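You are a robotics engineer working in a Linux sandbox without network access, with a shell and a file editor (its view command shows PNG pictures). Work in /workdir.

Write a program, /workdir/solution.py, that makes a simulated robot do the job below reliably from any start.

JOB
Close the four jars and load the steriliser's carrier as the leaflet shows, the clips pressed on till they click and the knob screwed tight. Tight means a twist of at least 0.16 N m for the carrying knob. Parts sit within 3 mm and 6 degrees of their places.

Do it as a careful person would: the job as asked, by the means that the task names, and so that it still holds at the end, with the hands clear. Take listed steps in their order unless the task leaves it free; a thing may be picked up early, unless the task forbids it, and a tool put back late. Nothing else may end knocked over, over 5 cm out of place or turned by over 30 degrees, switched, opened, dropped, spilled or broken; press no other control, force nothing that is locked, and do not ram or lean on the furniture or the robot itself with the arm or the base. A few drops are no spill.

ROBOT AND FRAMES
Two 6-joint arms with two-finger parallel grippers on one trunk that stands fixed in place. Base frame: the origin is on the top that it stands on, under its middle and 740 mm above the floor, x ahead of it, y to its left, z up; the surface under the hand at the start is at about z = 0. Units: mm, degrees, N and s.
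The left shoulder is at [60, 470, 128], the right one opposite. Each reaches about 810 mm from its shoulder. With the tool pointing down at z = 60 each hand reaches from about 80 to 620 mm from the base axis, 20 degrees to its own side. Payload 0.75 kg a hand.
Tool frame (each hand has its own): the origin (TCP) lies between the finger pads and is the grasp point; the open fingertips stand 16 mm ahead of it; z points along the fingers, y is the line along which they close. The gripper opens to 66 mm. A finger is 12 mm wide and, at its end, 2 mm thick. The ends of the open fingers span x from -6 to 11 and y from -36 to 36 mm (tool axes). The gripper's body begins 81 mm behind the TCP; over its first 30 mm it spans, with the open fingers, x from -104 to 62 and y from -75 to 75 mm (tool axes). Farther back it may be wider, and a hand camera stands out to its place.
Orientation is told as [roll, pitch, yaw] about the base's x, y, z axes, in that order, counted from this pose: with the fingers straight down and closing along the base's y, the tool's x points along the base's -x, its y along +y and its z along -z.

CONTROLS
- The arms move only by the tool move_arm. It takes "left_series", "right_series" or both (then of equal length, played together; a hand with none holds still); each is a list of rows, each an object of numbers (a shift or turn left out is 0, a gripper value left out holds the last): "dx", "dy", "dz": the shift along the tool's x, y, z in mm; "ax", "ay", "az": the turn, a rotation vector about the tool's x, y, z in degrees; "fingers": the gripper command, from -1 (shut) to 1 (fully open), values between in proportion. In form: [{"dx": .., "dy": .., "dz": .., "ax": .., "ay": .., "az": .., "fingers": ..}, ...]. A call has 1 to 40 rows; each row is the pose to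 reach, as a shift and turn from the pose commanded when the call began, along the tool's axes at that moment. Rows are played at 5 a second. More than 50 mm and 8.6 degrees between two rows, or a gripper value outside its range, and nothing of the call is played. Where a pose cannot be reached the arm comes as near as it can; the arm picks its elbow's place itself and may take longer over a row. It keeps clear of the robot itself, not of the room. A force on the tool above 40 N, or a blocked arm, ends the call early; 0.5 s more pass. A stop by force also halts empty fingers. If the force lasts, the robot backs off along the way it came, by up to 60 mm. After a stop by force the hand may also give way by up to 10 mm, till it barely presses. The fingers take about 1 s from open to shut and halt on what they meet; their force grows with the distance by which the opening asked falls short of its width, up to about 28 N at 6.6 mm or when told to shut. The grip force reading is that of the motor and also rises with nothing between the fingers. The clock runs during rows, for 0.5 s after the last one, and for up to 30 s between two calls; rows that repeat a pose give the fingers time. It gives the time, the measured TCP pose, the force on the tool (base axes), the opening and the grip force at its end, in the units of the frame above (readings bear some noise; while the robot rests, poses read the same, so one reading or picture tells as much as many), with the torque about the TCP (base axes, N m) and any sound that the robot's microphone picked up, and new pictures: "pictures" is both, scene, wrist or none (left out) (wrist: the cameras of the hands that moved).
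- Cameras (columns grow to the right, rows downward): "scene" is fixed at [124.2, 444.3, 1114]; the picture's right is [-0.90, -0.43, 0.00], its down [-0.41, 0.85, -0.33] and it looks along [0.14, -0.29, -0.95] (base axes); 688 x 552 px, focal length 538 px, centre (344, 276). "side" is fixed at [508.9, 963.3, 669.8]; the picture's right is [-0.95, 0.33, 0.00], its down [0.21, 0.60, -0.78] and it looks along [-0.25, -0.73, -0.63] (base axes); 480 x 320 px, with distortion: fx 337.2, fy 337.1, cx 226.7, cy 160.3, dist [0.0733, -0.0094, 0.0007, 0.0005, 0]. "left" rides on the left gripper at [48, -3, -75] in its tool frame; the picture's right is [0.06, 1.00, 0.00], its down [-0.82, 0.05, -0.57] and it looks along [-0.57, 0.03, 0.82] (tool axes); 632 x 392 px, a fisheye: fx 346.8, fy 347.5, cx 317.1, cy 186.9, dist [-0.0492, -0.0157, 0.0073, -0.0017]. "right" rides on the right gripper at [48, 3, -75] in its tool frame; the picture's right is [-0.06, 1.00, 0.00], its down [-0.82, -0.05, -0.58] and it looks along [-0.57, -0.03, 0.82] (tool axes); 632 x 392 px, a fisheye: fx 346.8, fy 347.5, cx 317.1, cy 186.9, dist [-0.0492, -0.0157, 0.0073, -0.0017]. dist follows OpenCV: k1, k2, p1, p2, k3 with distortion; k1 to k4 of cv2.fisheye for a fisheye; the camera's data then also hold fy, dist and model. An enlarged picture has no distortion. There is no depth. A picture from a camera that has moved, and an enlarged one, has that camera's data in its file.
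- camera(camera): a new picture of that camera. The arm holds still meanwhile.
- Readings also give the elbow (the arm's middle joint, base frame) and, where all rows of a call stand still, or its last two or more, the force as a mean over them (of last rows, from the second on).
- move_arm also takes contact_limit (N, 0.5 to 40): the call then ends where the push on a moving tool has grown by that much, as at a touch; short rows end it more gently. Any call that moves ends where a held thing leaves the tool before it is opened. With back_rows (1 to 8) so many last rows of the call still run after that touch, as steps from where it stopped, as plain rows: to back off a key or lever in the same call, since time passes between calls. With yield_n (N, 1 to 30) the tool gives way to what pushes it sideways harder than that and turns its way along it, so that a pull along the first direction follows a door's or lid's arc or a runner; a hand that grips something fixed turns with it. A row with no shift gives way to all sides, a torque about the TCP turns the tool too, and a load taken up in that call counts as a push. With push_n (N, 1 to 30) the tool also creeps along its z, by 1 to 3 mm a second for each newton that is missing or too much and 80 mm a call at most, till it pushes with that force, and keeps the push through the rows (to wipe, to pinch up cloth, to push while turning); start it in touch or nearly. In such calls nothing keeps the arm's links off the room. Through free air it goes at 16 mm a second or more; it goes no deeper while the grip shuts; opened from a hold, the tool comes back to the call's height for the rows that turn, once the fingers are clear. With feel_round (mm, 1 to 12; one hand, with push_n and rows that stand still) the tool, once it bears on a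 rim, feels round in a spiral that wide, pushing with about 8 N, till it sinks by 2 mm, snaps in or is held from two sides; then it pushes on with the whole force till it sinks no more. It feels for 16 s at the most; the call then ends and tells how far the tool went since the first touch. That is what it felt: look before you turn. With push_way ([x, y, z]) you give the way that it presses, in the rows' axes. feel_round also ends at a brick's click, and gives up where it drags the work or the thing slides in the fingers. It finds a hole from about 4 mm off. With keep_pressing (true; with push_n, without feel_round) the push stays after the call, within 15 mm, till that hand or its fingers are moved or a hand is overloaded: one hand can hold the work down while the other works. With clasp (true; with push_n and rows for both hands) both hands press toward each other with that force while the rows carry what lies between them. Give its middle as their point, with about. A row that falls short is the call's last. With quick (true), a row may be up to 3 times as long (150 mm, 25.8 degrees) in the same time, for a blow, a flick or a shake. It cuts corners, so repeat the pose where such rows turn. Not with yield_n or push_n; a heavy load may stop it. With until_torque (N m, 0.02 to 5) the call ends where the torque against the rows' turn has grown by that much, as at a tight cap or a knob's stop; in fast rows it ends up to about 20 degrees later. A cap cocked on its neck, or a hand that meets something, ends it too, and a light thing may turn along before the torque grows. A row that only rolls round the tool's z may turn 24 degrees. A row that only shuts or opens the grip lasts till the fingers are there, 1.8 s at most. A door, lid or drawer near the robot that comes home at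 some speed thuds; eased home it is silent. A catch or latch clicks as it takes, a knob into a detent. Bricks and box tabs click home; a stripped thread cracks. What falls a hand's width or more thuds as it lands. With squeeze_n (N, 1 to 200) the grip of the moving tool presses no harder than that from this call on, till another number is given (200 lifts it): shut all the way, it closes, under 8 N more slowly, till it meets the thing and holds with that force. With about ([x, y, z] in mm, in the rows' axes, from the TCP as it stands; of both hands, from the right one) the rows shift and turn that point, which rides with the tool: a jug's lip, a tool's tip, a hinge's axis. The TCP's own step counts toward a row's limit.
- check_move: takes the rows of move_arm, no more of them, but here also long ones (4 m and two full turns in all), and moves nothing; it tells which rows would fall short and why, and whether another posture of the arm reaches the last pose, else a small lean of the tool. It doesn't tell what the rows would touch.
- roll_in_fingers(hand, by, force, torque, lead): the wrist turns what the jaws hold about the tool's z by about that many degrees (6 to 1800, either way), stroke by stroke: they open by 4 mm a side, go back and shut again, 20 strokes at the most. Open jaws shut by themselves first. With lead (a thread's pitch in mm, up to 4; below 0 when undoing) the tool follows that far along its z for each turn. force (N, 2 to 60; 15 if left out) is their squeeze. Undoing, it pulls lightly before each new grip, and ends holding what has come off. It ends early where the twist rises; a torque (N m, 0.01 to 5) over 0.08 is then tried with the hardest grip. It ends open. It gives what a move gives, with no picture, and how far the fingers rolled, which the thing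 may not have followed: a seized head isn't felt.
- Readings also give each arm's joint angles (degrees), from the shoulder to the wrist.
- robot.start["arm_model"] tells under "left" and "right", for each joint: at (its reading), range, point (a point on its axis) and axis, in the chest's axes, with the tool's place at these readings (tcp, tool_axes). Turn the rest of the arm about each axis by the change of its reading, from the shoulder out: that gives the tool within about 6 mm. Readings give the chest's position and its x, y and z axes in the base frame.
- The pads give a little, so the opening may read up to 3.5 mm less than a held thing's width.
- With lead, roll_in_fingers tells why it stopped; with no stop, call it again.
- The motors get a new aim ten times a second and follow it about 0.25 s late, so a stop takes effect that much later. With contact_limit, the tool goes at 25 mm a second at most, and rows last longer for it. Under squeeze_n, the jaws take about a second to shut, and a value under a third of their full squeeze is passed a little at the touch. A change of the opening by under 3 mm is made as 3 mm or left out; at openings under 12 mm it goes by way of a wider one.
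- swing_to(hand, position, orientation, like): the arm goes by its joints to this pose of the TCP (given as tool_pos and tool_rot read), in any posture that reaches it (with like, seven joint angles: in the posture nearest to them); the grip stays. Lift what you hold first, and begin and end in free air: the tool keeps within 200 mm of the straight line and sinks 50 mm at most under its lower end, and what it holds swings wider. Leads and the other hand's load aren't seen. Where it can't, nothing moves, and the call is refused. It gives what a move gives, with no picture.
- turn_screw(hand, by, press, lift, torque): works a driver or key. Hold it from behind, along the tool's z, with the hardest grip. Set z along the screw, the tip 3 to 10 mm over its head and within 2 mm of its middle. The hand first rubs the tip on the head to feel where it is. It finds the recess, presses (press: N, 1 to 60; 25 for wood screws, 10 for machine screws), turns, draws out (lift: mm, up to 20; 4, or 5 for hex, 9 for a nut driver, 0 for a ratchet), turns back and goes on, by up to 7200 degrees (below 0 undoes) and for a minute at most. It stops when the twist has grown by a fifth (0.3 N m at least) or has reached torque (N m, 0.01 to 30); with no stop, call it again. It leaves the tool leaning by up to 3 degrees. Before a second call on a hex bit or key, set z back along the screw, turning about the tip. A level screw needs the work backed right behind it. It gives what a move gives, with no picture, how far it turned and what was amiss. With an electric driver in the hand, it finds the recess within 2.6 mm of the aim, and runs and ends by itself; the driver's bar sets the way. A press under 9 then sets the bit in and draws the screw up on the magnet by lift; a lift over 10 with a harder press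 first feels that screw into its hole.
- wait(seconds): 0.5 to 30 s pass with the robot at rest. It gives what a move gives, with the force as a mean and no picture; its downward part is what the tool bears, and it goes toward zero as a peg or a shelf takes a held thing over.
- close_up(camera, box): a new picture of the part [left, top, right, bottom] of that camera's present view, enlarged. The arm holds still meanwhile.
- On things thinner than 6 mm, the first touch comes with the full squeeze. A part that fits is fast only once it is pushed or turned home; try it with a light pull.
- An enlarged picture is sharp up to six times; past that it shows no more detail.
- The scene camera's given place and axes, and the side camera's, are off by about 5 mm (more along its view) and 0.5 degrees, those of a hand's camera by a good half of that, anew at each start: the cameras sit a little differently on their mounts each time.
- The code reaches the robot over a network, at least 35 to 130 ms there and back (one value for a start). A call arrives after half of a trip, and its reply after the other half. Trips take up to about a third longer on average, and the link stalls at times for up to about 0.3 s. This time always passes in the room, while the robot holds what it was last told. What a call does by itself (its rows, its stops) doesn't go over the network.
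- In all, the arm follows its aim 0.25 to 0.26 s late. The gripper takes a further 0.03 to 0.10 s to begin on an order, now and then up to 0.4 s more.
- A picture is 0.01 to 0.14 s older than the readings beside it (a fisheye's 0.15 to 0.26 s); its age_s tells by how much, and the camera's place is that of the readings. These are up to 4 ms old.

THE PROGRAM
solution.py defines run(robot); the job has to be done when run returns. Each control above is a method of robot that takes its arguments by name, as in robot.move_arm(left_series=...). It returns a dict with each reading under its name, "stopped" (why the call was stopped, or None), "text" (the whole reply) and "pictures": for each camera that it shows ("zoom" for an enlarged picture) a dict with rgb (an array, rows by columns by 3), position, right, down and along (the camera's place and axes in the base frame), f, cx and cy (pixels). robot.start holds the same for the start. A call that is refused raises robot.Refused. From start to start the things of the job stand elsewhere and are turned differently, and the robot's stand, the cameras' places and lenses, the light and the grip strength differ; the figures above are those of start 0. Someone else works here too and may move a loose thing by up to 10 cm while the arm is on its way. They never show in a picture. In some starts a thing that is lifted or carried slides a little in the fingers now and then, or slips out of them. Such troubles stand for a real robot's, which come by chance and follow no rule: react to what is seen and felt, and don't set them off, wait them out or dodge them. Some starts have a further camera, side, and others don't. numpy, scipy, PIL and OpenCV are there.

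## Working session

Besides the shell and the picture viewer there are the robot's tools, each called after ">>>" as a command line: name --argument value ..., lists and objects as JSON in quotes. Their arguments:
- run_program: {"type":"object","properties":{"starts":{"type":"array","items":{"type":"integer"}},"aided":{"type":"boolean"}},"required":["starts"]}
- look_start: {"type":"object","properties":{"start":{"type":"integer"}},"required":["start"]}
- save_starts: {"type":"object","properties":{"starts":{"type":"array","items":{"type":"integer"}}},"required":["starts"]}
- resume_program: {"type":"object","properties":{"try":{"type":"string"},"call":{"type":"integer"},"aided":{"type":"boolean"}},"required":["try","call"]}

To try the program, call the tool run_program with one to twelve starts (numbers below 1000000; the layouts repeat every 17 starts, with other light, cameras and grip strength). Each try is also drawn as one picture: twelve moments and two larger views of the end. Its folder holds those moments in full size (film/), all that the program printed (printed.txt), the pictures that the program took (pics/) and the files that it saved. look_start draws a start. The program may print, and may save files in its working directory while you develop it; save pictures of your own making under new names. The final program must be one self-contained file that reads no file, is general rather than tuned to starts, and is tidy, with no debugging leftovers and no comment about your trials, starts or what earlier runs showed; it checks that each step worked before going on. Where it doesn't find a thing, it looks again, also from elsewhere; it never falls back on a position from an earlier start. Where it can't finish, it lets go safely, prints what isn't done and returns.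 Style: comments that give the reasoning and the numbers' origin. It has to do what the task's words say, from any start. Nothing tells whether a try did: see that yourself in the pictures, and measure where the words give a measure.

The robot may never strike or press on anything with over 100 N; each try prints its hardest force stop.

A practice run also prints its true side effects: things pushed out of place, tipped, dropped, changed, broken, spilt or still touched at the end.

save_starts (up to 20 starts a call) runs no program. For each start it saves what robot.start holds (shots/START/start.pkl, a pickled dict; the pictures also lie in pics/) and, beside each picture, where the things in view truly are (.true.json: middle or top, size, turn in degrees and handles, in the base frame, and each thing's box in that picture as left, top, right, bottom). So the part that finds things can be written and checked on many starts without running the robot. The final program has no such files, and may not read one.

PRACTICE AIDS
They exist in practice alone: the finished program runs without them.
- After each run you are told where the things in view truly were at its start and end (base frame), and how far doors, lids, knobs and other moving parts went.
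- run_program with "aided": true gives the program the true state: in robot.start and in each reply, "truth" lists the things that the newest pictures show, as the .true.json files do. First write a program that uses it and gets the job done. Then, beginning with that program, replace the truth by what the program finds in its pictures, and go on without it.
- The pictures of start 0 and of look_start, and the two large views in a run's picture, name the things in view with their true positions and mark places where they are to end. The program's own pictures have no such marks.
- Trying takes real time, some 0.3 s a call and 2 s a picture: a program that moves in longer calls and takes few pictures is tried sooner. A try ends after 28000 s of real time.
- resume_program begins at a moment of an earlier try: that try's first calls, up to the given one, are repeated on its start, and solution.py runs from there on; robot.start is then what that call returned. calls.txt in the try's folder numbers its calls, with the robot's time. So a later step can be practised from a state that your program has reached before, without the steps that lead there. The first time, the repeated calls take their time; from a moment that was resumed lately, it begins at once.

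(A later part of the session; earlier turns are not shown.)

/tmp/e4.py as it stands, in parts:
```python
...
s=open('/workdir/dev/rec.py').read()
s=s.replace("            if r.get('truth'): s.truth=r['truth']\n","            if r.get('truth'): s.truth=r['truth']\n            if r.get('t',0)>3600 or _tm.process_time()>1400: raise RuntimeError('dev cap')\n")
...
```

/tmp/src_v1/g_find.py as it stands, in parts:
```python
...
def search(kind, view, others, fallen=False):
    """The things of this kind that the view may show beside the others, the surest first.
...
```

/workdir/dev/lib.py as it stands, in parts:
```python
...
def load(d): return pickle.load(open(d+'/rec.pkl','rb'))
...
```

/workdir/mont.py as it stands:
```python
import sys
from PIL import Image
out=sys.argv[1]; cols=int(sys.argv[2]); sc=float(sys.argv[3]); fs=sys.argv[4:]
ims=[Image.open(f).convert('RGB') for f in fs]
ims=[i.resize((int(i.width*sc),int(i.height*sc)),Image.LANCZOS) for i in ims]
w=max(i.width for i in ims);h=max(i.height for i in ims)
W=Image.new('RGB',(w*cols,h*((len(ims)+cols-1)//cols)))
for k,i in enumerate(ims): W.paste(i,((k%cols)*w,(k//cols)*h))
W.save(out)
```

```bash
cd /workdir; ls runs/055_start344/pics | head -20; ls runs/055_start344/pics | awk -F_ '{print $1}' | tail -3; ls runs/055_start344/pics | grep png | sed -n 150,260p | tr '\n' ' '
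```

```text
000_left.json
000_left.png
000_right.json
000_right.png
000_scene.json
000_scene.png
000_side.json
000_side.png
016_scene.json
016_scene.png
017_zoom.json
017_zoom.png
018_zoom.json
018_zoom.png
019_zoom.json
019_zoom.png
020_zoom.json
020_zoom.png
021_zoom.json
021_zoom.png
997
999
999
266_zoom.png 276_zoom.png 281_zoom.png 293_zoom.png 299_zoom.png 314_zoom.png 316_zoom.png 323_zoom.png 333_zoom.png 337_zoom.png 340_zoom.png 351_zoom.png 356_zoom.png 361_zoom.png 367_zoom.png 371_zoom.png 386_zoom.png 395_zoom.png 403_zoom.png 406_zoom.png 409_zoom.png 419_zoom.png 429_zoom.png 434_zoom.png 440_zoom.png 445_zoom.png 461_zoom.png 468_zoom.png 474_zoom.png 478_zoom.png 481_zoom.png 491_zoom.png 500_zoom.png 506_zoom.png 514_zoom.png 519_zoom.png 535_zoom.png 542_zoom.png 548_zoom.png 552_zoom.png 555_zoom.png 563_zoom.png 572_zoom.png 577_zoom.png 583_zoom.png 586_zoom.png 601_zoom.png 606_zoom.png 612_zoom.png 616_zoom.png 619_zoom.png 627_zoom.png 632_zoom.png 637_zoom.png 646_zoom.png 649_zoom.png 652_zoom.png 661_zoom.png 665_zoom.png 670_zoom.png 676_zoom.png 680_zoom.png 683_zoom.png 693_zoom.png 697_zoom.png 702_zoom.png 708_zoom.png 711_zoom.png 714_zoom.png 723_zoom.png 727_zoom.png 738_zoom.png 743_zoom.png 749_zoom.png 753_zoom.png 756_zoom.png 771_zoom.png 786_zoom.png 804_zoom.png 818_zoom.png 828_zoom.png 833_zoom.png 839_zoom.png 844_zoom.png 861_zoom.png 866_zoom.png 874_zoom.png 877_zoom.png 880_zoom.png 890_zoom.png 892_zoom.png 907_zoom.png 912_zoom.png 918_zoom.png 924_zoom.png 944_zoom.png 951_zoom.png 957_zoom.png 961_zoom.png 964_zoom.png 975_zoom.png 977_zoom.png 997_zoom.png 999_zoom.png 
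```

```bash
cd /workdir; ls runs/055_start344/pics/*.png | sed 's/.*\///' | sort -n | awk -F_ '$1>=700' | tr '\n' ' '; echo; awk '$1>=780 && $1<=1010' runs/055_start344/calls.txt | awk '{printf "%s:%s:%s ", $1,$2,substr($4,1,2)}'
```

```text
702_zoom.png 708_zoom.png 711_zoom.png 714_zoom.png 723_zoom.png 727_zoom.png 738_zoom.png 743_zoom.png 749_zoom.png 753_zoom.png 756_zoom.png 771_zoom.png 786_zoom.png 804_zoom.png 818_zoom.png 828_zoom.png 833_zoom.png 839_zoom.png 844_zoom.png 861_zoom.png 866_zoom.png 874_zoom.png 877_zoom.png 880_zoom.png 890_zoom.png 892_zoom.png 907_zoom.png 912_zoom.png 918_zoom.png 924_zoom.png 944_zoom.png 951_zoom.png 957_zoom.png 961_zoom.png 964_zoom.png 975_zoom.png 977_zoom.png 997_zoom.png 999_zoom.png 1022_zoom.png 1029_zoom.png 1038_zoom.png 1041_zoom.png 1044_zoom.png 1055_zoom.png 1060_zoom.png 1067_zoom.png 1074_zoom.png 1077_zoom.png 1080_zoom.png 1092_zoom.png 1094_zoom.png 1114_zoom.png 1116_zoom.png 1121_zoom.png 1128_zoom.png 1136_zoom.png 1139_zoom.png 1142_zoom.png 1152_zoom.png 1154_zoom.png 1158_zoom.png 1163_zoom.png 1172_zoom.png 1175_zoom.png 1178_zoom.png 1192_zoom.png 1194_zoom.png 1215_zoom.png 1217_zoom.png 1237_zoom.png 1239_zoom.png 1244_zoom.png 1249_zoom.png 1256_zoom.png 1259_zoom.png 1262_zoom.png 1272_zoom.png 1274_zoom.png 1295_zoom.png 1297_zoom.png 1317_zoom.png 1319_zoom.png 1339_zoom.png 1344_zoom.png 1349_zoom.png 1356_zoom.png 1359_zoom.png 1362_zoom.png 1375_zoom.png 1377_zoom.png 1399_zoom.png 1401_zoom.png 1405_zoom.png 1410_zoom.png 1417_zoom.png 1420_zoom.png 1423_zoom.png 1433_zoom.png 1435_zoom.png 1455_zoom.png 1457_zoom.png 1480_zoom.png 1482_zoom.png 1486_zoom.png 1491_zoom.png 1498_zoom.png 1501_zoom.png 1504_zoom.png 1518_zoom.png 1520_zoom.png 1540_zoom.png 1542_zoom.png 1563_zoom.png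 1565_zoom.png 1575_zoom.png 1582_zoom.png 1589_zoom.png 
780:1307.6:wa 781:1307.7:cl 782:1312.3:mo 783:1316.3:mo 784:1320.3:mo 785:1321.3:wa 786:1321.4:cl 787:1322.4:sw 788:1323.2:sw 789:1324.0:sw 790:1324.8:sw 791:1325.6:sw 792:1327.4:mo 793:1329.0:mo 794:1332.7:mo 795:1335.7:mo 796:1338.8:mo 797:1341.8:mo 798:1345.8:mo 799:1347.3:mo 800:1352.5:mo 801:1353.6:wa 802:1353.6:cl 803:1354.8:mo 804:1355.7:sw 805:1356.5:sw 806:1357.6:wa 807:1357.6:cl 808:1358.5:sw 809:1359.3:sw 810:1360.1:sw 811:1361.0:sw 812:1362.5:mo 813:1364.5:mo 814:1365.6:wa 815:1365.6:cl 816:1369.4:mo 817:1370.4:wa 818:1370.5:cl 819:1371.5:mo 820:1372.6:wa 821:1372.6:cl 822:1373.6:sw 823:1374.5:sw 824:1375.3:sw 825:1376.1:sw 826:1376.9:sw 827:1378.7:mo 828:1380.0:mo 829:1381.3:mo 830:1382.4:wa 831:1382.4:cl 832:1383.6:wa 833:1383.6:cl 834:1385.3:mo 835:1386.3:mo 836:1387.1:sw 837:1387.9:sw 838:1388.7:sw 839:1389.5:sw 840:1390.7:mo 841:1396.0:mo 842:1398.9:mo 843:1401.9:mo 844:1405.9:mo 845:1407.0:mo 846:1410.3:mo 847:1411.4:wa 848:1411.5:cl 849:1412.6:mo 850:1413.4:sw 851:1414.2:sw 852:1415.2:wa 853:1415.3:cl 854:1416.2:sw 855:1417.0:sw 856:1418.4:mo 857:1420.3:mo 858:1421.4:wa 859:1421.5:cl 860:1425.4:mo 861:1429.0:mo 862:1432.6:mo 863:1433.7:wa 864:1433.7:cl 865:1434.8:sw 866:1435.5:sw 867:1436.4:sw 868:1437.2:sw 869:1438.0:sw 870:1438.8:sw 871:1439.6:sw 872:1440.5:sw 873:1441.2:sw 874:1443.0:mo 875:1444.4:mo 876:1448.3:mo 877:1451.3:mo 878:1454.5:mo 879:1457.4:mo 880:1461.4:mo 881:1463.0:mo 882:1468.3:mo 883:1469.4:wa 884:1469.4:cl 885:1470.5:mo 886:1471.3:sw 887:1472.1:sw 888:1473.0:sw 889:1473.8:sw 890:1474.8:wa 891:1474.9:cl 892:1475.8:sw 893:1476.5:sw 894:1477.9:mo 895:1480.1:mo 896:1481.2:wa 897:1481.2:cl 898:1484.9:mo 899:1488.1:mo 900:1489.1:wa 901:1489.2:cl 902:1490.2:mo 903:1491.3:wa 904:1491.4:cl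 905:1492.3:sw 906:1493.2:sw 907:1494.0:sw 908:1494.8:sw 909:1495.6:sw 910:1497.0:mo 911:1498.3:mo 912:1499.7:mo 913:1500.7:wa 914:1500.8:cl 915:1502.0:wa 916:1502.0:cl 917:1503.7:mo 918:1504.7:mo 919:1505.5:sw 920:1506.3:sw 921:1507.1:sw 922:1507.9:sw 923:1508.7:sw 924:1509.5:sw 925:1510.2:sw 926:1511.0:sw 927:1511.8:sw 928:1512.6:sw 929:1513.3:sw 930:1514.5:sw 931:1515.3:sw 932:1517.5:mo 933:1519.7:mo 934:1521.2:mo 935:1522.2:wa 936:1522.3:cl 937:1523.5:wa 938:1523.5:cl 939:1525.4:mo 940:1526.6:mo 941:1527.4:sw 942:1528.4:sw 943:1529.2:sw 944:1530.0:sw 945:1530.8:sw 946:1531.5:sw 947:1532.3:sw 948:1533.1:sw 949:1533.9:sw 950:1534.7:sw 951:1535.5:sw 952:1536.2:sw 953:1537.1:sw 954:1537.8:mo 955:1538.6:sw 956:1539.9:mo 957:1542.6:mo 958:1546.7:mo 959:1550.2:mo 960:1551.3:wa 961:1551.3:cl 962:1552.5:mo 963:1553.3:sw 964:1554.1:sw 965:1554.9:sw 966:1555.7:sw 967:1556.8:wa 968:1556.8:cl 969:1557.7:sw 970:1558.5:sw 971:1559.4:sw 972:1560.2:sw 973:1561.6:mo 974:1562.8:mo 975:1564.8:mo 976:1565.8:wa 977:1565.9:cl 978:1567.7:mo 979:1568.8:wa 980:1568.8:cl 981:1570.3:mo 982:1571.3:wa 983:1571.4:cl 984:1572.4:sw 985:1573.2:sw 986:1574.0:sw 987:1574.8:sw 988:1575.6:sw 989:1577.0:mo 990:1578.4:mo 991:1579.7:mo 992:1580.7:wa 993:1580.8:cl 994:1583.2:mo 995:1587.6:mo 996:1591.4:mo 997:1592.4:wa 998:1592.5:cl 999:1593.6:mo 1000:1594.5:sw 1001:1595.3:sw 1002:1596.1:sw 1003:1596.9:sw 1004:1598.0:wa 1005:1598.0:cl 1006:1598.9:sw 1007:1599.7:sw 1008:1601.1:mo 1009:1602.3:mo 1010:1604.5:mo 
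```

```bash
cd /workdir/runs/055_start344/pics; python3 /workdir/mont.py /tmp/m1.png 6 0.42 $(for n in 583 586 601 606 612 616 619 627 632 637 646 649 652 661 665 670 676 680 683 693 697 702 708 711; do echo ${n}_zoom.png; done); python3 /workdir/mont.py /tmp/m2.png 6 0.42 $(for n in 874 877 880 890 892 912 918 944 951 957 961 964 975 977 997 999 1022 1029 1038 1041 1044 1055 1060 1067; do echo ${n}_zoom.png; done)
```

```text
(no output)
```

View /tmp/m2.png

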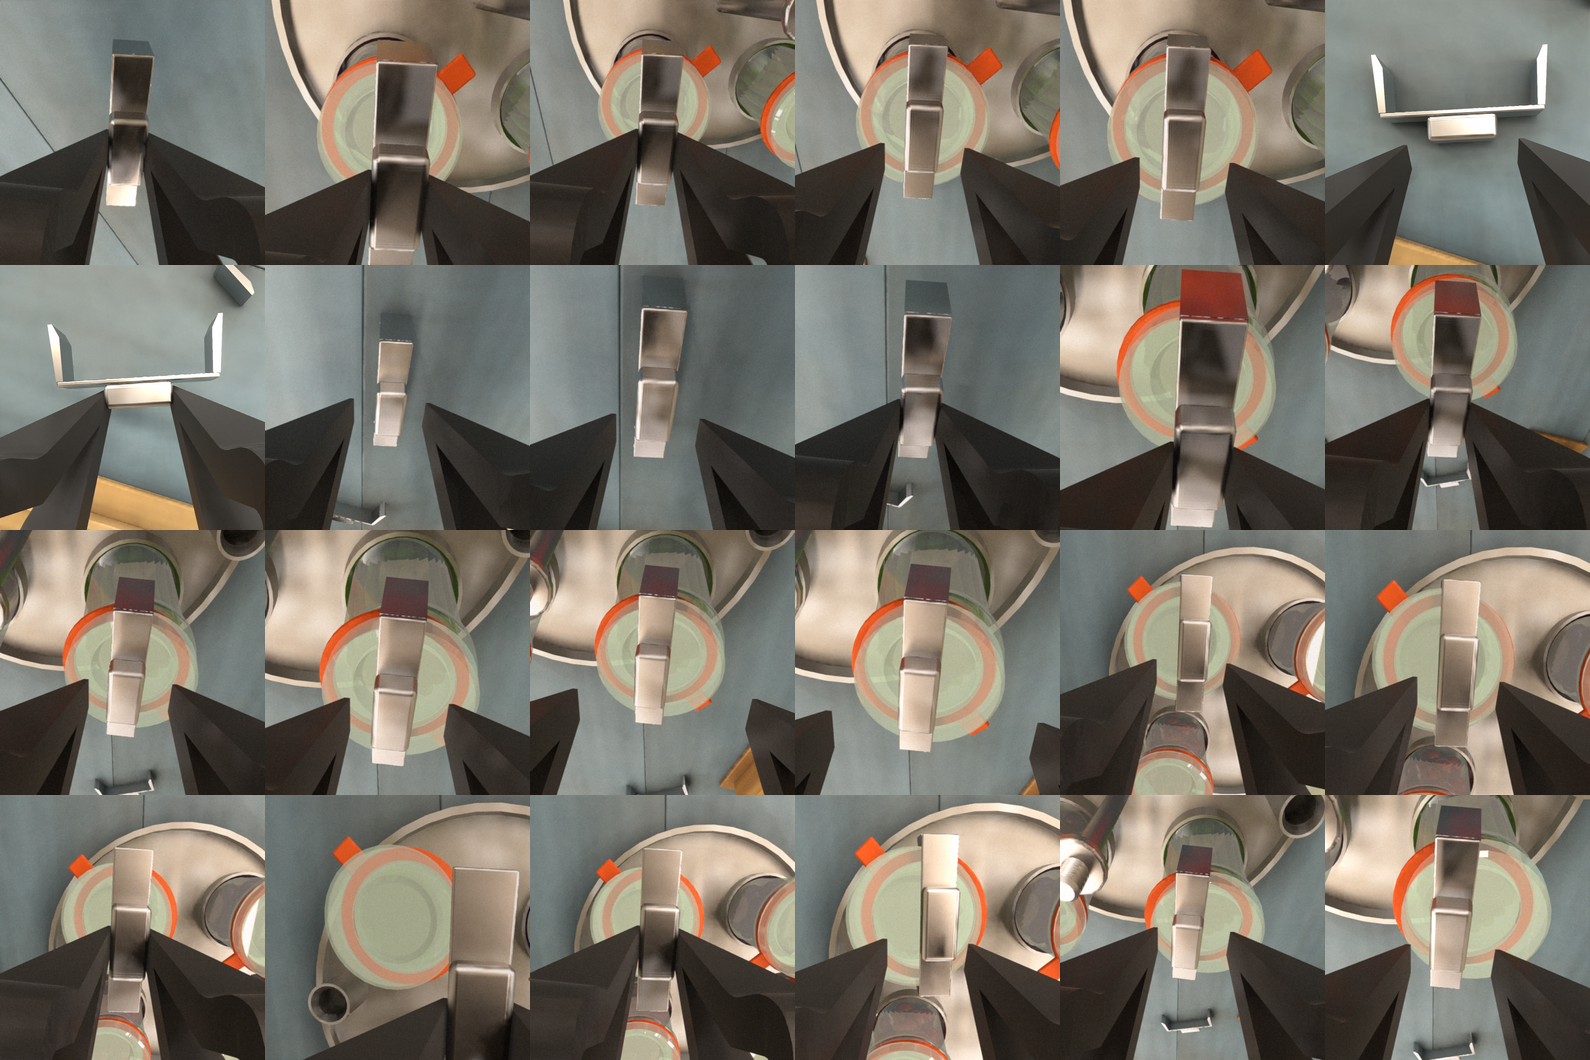

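```bash
cd /workdir/runs/055_start344/pics; python3 - <<'E'
import json,glob,re,numpy as np
for f in sorted(glob.glob('*_zoom.json'),key=lambda s:int(s.split('_')[0])):
    n=int(f.split('_')[0])
    if 330<n<880:
        d=json.load(open(f));p=np.array(d['position']);a=np.array(d['along'])
        r=np.array(d['right']);dn=np.array(d['down'])
        t=(92-p[2])/a[2];q=p+t*a
        if np.hypot(q[0]-502,q[1]-83)<45: print(n,q.round(),end='; ')
E
```

```text
478 [499.  99.  92.]; 756 [485. 115.  92.]; 771 [481. 121.  92.]; 786 [482. 122.  92.]; 804 [480. 121.  92.]; 
```

```bash
cd /workdir/runs/055_start344/pics; cat 756_zoom.json; python3 /workdir/mont.py /tmp/m1.png 6 0.42 $(for n in 461 468 474 478 481 491 586 601 606 612 616 619 627 738 743 749 753 756 771 786 804 818 828 833; do echo ${n}_zoom.png; done)
```

```text
{"position": [499.2, 62.1, 208.3], "right": [-0.9633, -0.2683, -0.0027], "down": [-0.2441, 0.8724, 0.4234], "along": [-0.1113, 0.4085, -0.9059], "f": 655.2, "cx": 283.8, "cy": 435.8, "age_s": 0.191}
```

View /tmp/m1.png

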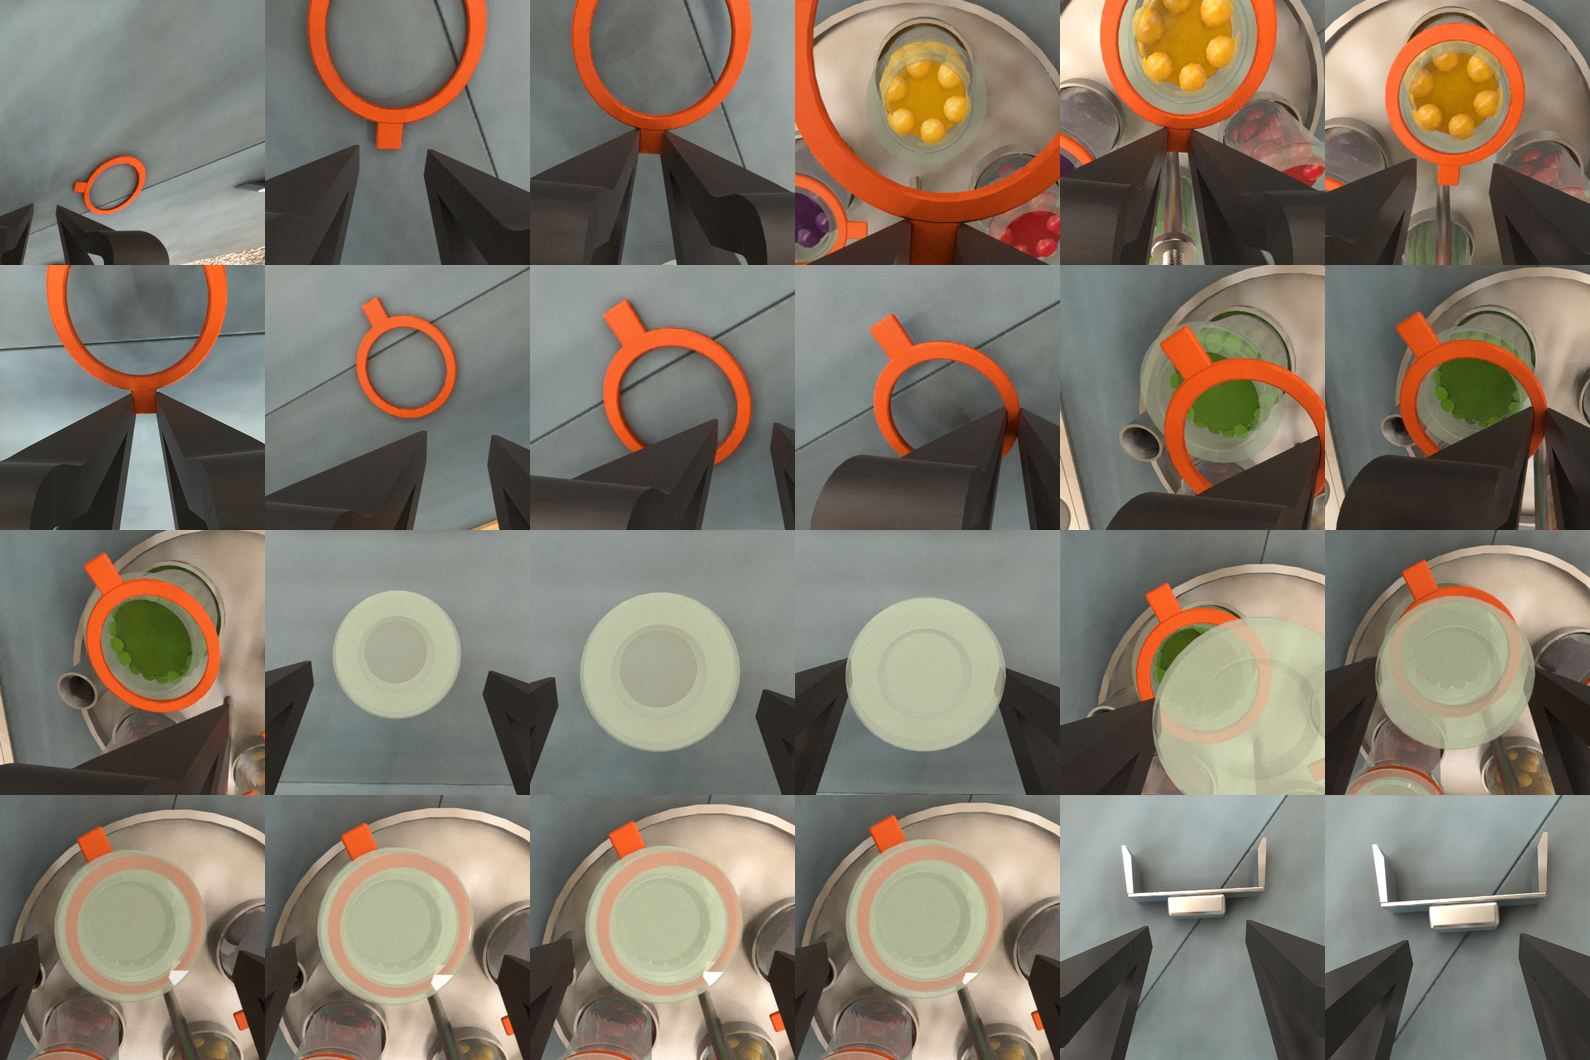

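```bash
cd /workdir; cat > /tmp/t30.py <<'E'
import re,glob,numpy as np
rows=[]
for f in sorted(glob.glob('runs/05[0-7]_*/out.txt')+glob.glob('runs/04[6-9]_*/out.txt')):
    L=open(f).read().splitlines()
    jars={}
    for i,l in enumerate(L):
        m=re.search(r'truth (\w+) jar \[([^\]]*)\]',l)
        if m: jars[m[1]]=np.array(eval(m[2]))
        m=re.search(r'(LET GO seal|SQUARED) \[([^\]]*)\] (\S+) (\S+)',l)
        if m:
            off=np.array(m[2].split(),float);t=re.search(r'seal \[([^\]]*)\] (\S+) (\S+)',L[i+1])
            if not t or not jars: continue
            c=np.array(eval(t[1]));yaw=np.radians(float(t[2]));ring=c[:2]-5.2*np.array([np.cos(yaw),np.sin(yaw)])
            d=min(np.linalg.norm(j[:2]-ring) for j in jars.values())
            rows.append((np.hypot(*off[:2]),off[2],float(m[4]),d,c[2],float(t[3]),f[5:17],l.split()[0],m[1][:3]))
rows.sort(key=lambda r:-r[0])
print(len(rows))
for r in rows[:45]: print('off %.1f z %.1f lean %.1f | true off %.1f z %.0f tilt %.0f'%r[:6],*r[6:])
a=np.array([r[0] for r in rows if r[6]>'053']);print(len(a),np.percentile(a,[50,75,90,95,99]))
print([('%.1f %.1f %.1f'%(r[0],r[2],r[3]),r[6],r[7]) for r in rows if r[3]>3 and r[0]<2.2])
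E
python3 /tmp/t30.py
```

```text
258
off 3.0 z 2.6 lean 4.0 | true off 1.3 z 93 tilt 4 053_start318 [275] SQU
off 3.0 z 1.9 lean 2.9 | true off 0.5 z 93 tilt 3 054_start334 [359] SQU
off 2.4 z 2.0 lean 1.8 | true off 2.0 z 93 tilt 2 046_start292 [409] LET
off 2.3 z 2.1 lean 2.3 | true off 1.8 z 94 tilt 3 054_start336 [389] LET
off 2.3 z 1.7 lean 1.8 | true off 1.1 z 93 tilt 2 050_start311 [437] LET
off 2.1 z 1.3 lean 0.5 | true off 1.0 z 93 tilt 0 050_start309 [490] LET
off 1.9 z 1.4 lean 1.8 | true off 1.0 z 93 tilt 2 054_start332 [359] LET
off 1.8 z 2.5 lean 1.8 | true off 1.4 z 94 tilt 1 047_start304 [304] LET
off 1.8 z 2.4 lean 1.0 | true off 1.0 z 93 tilt 1 053_start319 [417] LET
off 1.8 z 1.2 lean 1.1 | true off 1.6 z 93 tilt 2 047_start294 [459] LET
off 1.8 z 0.3 lean 0.6 | true off 1.3 z 92 tilt 0 046_start289 [434] LET
off 1.7 z 2.2 lean 0.4 | true off 1.4 z 93 tilt 1 050_start315 [507] LET
off 1.7 z 2.1 lean 1.4 | true off 1.6 z 94 tilt 1 050_start310 [492] LET
off 1.7 z 2.0 lean 3.8 | true off 4.0 z 94 tilt 4 047_start304 [396] LET
off 1.7 z 2.0 lean 1.6 | true off 1.0 z 93 tilt 1 053_start319 [320] LET
off 1.7 z 1.2 lean 1.5 | true off 0.7 z 93 tilt 1 054_start339 [398] LET
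off 1.6 z 2.6 lean 2.1 | true off 1.9 z 94 tilt 2 046_start284 [397] LET
off 1.6 z 1.4 lean 1.9 | true off 4.0 z 93 tilt 2 046_start290 [442] LET
off 1.6 z 1.9 lean 0.8 | true off 0.8 z 93 tilt 0 047_start302 [460] LET
off 1.6 z 1.0 lean 1.3 | true off 0.9 z 92 tilt 1 046_start290 [350] LET
off 1.6 z 2.2 lean 3.2 | true off 1.8 z 94 tilt 3 053_start329 [360] SQU
off 1.6 z 0.6 lean 0.6 | true off 2.1 z 92 tilt 1 054_start339 [330] LET
off 1.6 z 1.7 lean 0.9 | true off 0.3 z 93 tilt 179 046_start293 [529] LET
off 1.5 z 1.6 lean 1.3 | true off 1.0 z 93 tilt 2 053_start325 [411] LET
off 1.5 z 2.3 lean 0.1 | true off 1.8 z 94 tilt 1 046_start287 [392] LET
off 1.5 z 1.4 lean 2.1 | true off 2.2 z 93 tilt 2 046_start293 [578] LET
off 1.5 z 2.2 lean 3.6 | true off 0.5 z 93 tilt 3 053_start325 [341] SQU
off 1.5 z 1.0 lean 0.6 | true off 1.0 z 92 tilt 0 046_start285 [462] LET
off 1.5 z 1.4 lean 1.2 | true off 1.3 z 92 tilt 1 046_start291 [298] LET
off 1.5 z 2.1 lean 4.0 | true off 2.3 z 93 tilt 4 054_start334 [310] LET
off 1.5 z 2.6 lean 0.9 | true off 1.9 z 94 tilt 1 050_start317 [376] LET
off 1.4 z 0.7 lean 0.7 | true off 1.0 z 92 tilt 0 050_start306 [497] LET
off 1.4 z 1.8 lean 3.2 | true off 3.8 z 94 tilt 3 047_start297 [307] LET
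off 1.4 z 1.4 lean 1.0 | true off 1.2 z 93 tilt 1 047_start302 [367] LET
off 1.4 z 1.8 lean 1.2 | true off 1.3 z 93 tilt 1 047_start304 [351] LET
off 1.3 z 1.7 lean 1.5 | true off 1.6 z 93 tilt 2 054_start340 [407] LET
off 1.3 z 1.1 lean 1.5 | true off 1.3 z 93 tilt 2 046_start284 [456] LET
off 1.3 z 0.4 lean 0.2 | true off 1.4 z 92 tilt 0 054_start334 [393] LET
off 1.3 z 1.5 lean 1.8 | true off 1.5 z 92 tilt 1 054_start333 [273] LET
off 1.3 z 0.3 lean 1.1 | true off 0.7 z 92 tilt 1 047_start305 [552] LET
off 1.3 z 1.7 lean 0.3 | true off 1.9 z 93 tilt 0 046_start289 [304] LET
off 1.3 z 0.3 lean 0.7 | true off 1.6 z 92 tilt 0 053_start322 [420] LET
off 1.3 z 0.5 lean 0.5 | true off 1.4 z 92 tilt 0 050_start315 [392] LET
off 1.3 z 1.9 lean 3.8 | true off 3.6 z 94 tilt 4 053_start329 [349] LET
off 1.3 z 3.1 lean 0.9 | true off 3.1 z 94 tilt 0 054_start341 [291] LET
116 [0.76703666 1.07888796 1.41420392 1.67916414 2.88720697]
[('1.7 3.8 4.0', '047_start304', '[396]'), ('1.6 1.9 4.0', '046_start290', '[442]'), ('1.4 3.2 3.8', '047_start297', '[307]'), ('1.3 3.8 3.6', '053_start329', '[349]'), ('1.3 0.9 3.1', '054_start341', '[291]'), ('1.2 3.9 3.6', '054_start339', '[297]'), ('1.1 4.0 3.3', '053_start318', '[416]'), ('0.9 3.8 3.1', '050_start313', '[588]'), ('0.9 3.9 3.1', '047_start295', '[403]'), ('0.8 3.0 3.1', '047_start300', '[391]'), ('0.7 3.9 3.1', '050_start309', '[378]'), ('0.7 3.9 3.3', '046_start291', '[343]'), ('0.6 4.0 3.3', '053_start318', '[262]'), ('0.3 3.7 3.6', '054_start335', '[340]'), ('0.3 3.7 3.3', '053_start327', '[401]')]
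```

```bash
cd /workdir; cat > /tmp/t31.py <<'E'
import re,glob,numpy as np,pickle
rows=[]
def state(calls,n):
    for k in range(n-1,-1,-1):
        r=calls[k][2]
        if isinstance(r,dict) and r.get('truth'): return r['truth']
def off(tr,c):
    s=min((t for t in tr if 'seal' in t['name']),key=lambda t:np.linalg.norm(np.array(t['centre'])-c))
    yaw=np.radians(s['yaw']);ring=np.array(s['centre'][:2])-5.0*np.array([np.cos(yaw),np.sin(yaw)])
    js=[t for t in tr if t['name'].endswith(' jar')]
    if not js: return None
    j=min(js,key=lambda t:np.linalg.norm(np.array(t['centre'][:2])-ring))
    d=ring-j['centre'][:2]
    return np.linalg.norm(d),s['centre'][2],s['tilt'],d@[np.cos(yaw),np.sin(yaw)]
for f in sorted(glob.glob('runs/05[0-46]_*/out.txt')+glob.glob('runs/04[6-9]_*/out.txt')):
    L=open(f).read().splitlines()
    try: calls=pickle.load(open(f.replace('out.txt','rec.pkl'),'rb'))[1]
    except Exception as e: continue
    if len(calls)<900: continue
    for i,l in enumerate(L):
        m=re.search(r'\[(\d+)\] (LET GO seal|SQUARED) \[([^\]]*)\] (\S+) (\S+)',l)
        if m:
            o=np.array(m[3].split(),float);t=re.search(r'seal \[([^\]]*)\] (\S+) (\S+)',L[i+1])
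            if not t: continue
            r=off(state(calls,int(m[1])),np.array(eval(t[1])))
            nxt=next(x for x in L[i+1:] if re.search('PLACED seal|SQUARED|TROUBLE',x))
            if r and r[0]<15: rows.append((np.hypot(*o[:2]),o[2],float(m[5]),*r,f[5:17],m[1],m[2][:3],nxt.split()[1]))
pickle.dump(rows,open('/tmp/rows.pkl','wb'))
print(len(rows),np.median([r[6] for r in rows]))
rows.sort(key=lambda r:-r[3])
for r in rows[:30]: print('off %.1f z %.1f lean %.1f | true off %.1f z %.0f tilt %.0f'%r[:6],*r[7:])
for lo,hi in((0,1),(1,2),(2,3),(3,3.5),(3.5,4.5),(4.5,20)):
    a=np.array([r[3] for r in rows if lo<=r[2]<hi]);print(lo,hi,len(a),a.mean().round(1),a.max().round(1))
E
python3 /tmp/t31.py
```

```text
254 0.5332384118417929
off 1.7 z 2.0 lean 3.8 | true off 3.9 z 94 tilt 4 047_start304 396 LET PLACED
off 0.3 z 2.0 lean 3.7 | true off 3.8 z 93 tilt 4 054_start335 340 LET PLACED
off 1.2 z 1.9 lean 3.9 | true off 3.7 z 94 tilt 4 054_start339 297 LET PLACED
off 1.3 z 1.9 lean 3.8 | true off 3.5 z 94 tilt 4 053_start329 349 LET SQUARED
off 0.6 z 2.2 lean 4.0 | true off 3.5 z 93 tilt 4 053_start318 262 LET SQUARED
off 0.3 z 2.3 lean 3.7 | true off 3.1 z 94 tilt 4 053_start327 401 LET SQUARED
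off 0.3 z 2.3 lean 3.8 | true off 3.1 z 94 tilt 4 054_start334 342 LET SQUARED
off 0.9 z 1.8 lean 3.9 | true off 2.9 z 94 tilt 4 047_start295 403 LET PLACED
off 0.7 z 1.5 lean 3.9 | true off 2.9 z 94 tilt 4 050_start309 378 LET PLACED
off 0.9 z 1.7 lean 3.8 | true off 2.9 z 94 tilt 4 050_start313 588 LET PLACED
off 0.7 z 2.1 lean 3.9 | true off 2.9 z 93 tilt 4 046_start291 343 LET PLACED
off 1.2 z 1.7 lean 3.3 | true off 2.9 z 93 tilt 4 050_start308 532 LET PLACED
off 1.1 z 2.2 lean 4.0 | true off 2.9 z 93 tilt 4 053_start318 416 LET SQUARED
off 0.3 z 2.0 lean 3.5 | true off 2.9 z 93 tilt 3 053_start325 328 LET SQUARED
off 1.0 z 1.8 lean 4.0 | true off 2.9 z 93 tilt 4 054_start335 470 LET PLACED
off 1.5 z 2.1 lean 4.0 | true off 2.9 z 93 tilt 4 054_start334 310 LET PLACED
off 0.8 z 1.5 lean 2.2 | true off 2.8 z 93 tilt 3 050_start312 303 LET PLACED
off 0.5 z 1.8 lean 3.2 | true off 2.8 z 93 tilt 4 054_start338 363 LET PLACED
off 1.0 z 2.2 lean 2.3 | true off 2.5 z 93 tilt 177 047_start301 771 LET PLACED
off 0.9 z 1.9 lean 2.1 | true off 2.4 z 93 tilt 3 053_start323 406 LET PLACED
off 1.2 z 1.5 lean 2.3 | true off 2.4 z 93 tilt 2 050_start309 322 LET PLACED
off 0.8 z 2.3 lean 3.0 | true off 2.4 z 94 tilt 4 047_start300 391 LET PLACED
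off 0.2 z 1.8 lean 3.1 | true off 2.4 z 94 tilt 3 050_start311 332 LET PLACED
off 0.9 z 2.2 lean 3.7 | true off 2.3 z 94 tilt 3 053_start328 334 SQU PLACED
off 0.7 z 1.7 lean 3.3 | true off 2.2 z 94 tilt 3 053_start328 321 LET SQUARED
off 1.4 z 1.8 lean 3.2 | true off 2.2 z 94 tilt 3 047_start297 307 LET PLACED
off 0.6 z 2.8 lean 0.2 | true off 2.2 z 94 tilt 0 047_start303 356 LET PLACED
off 1.1 z 2.0 lean 0.8 | true off 2.2 z 94 tilt 1 046_start286 386 LET PLACED
off 1.2 z 2.9 lean 0.8 | true off 2.2 z 94 tilt 1 047_start299 352 LET PLACED
off 1.5 z 1.4 lean 2.1 | true off 2.1 z 93 tilt 2 046_start293 578 LET PLACED
0 1 81 1.0 2.2
1 2 103 0.9 2.1
2 3 36 1.3 2.8
3 3.5 14 1.6 2.9
3.5 4.5 20 2.9 3.9/tmp/t31.py:33: RuntimeWarning: Mean of empty slice.
  a=np.array([r[3] for r in rows if lo<=r[2]<hi]);print(lo,hi,len(a),a.mean().round(1),a.max().round(1))
numpy/_core/_methods.py:144: RuntimeWarning: invalid value encountered in scalar divide
  ret = ret.dtype.type(ret / rcount)
Traceback (most recent call last):
  File "/tmp/t31.py", line 33, in <module>
    a=np.array([r[3] for r in rows if lo<=r[2]<hi]);print(lo,hi,len(a),a.mean().round(1),a.max().round(1))
                                                                                         ~~~~~^^
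ValueError: zero-size array to reduction operation maximum which has no identity
```

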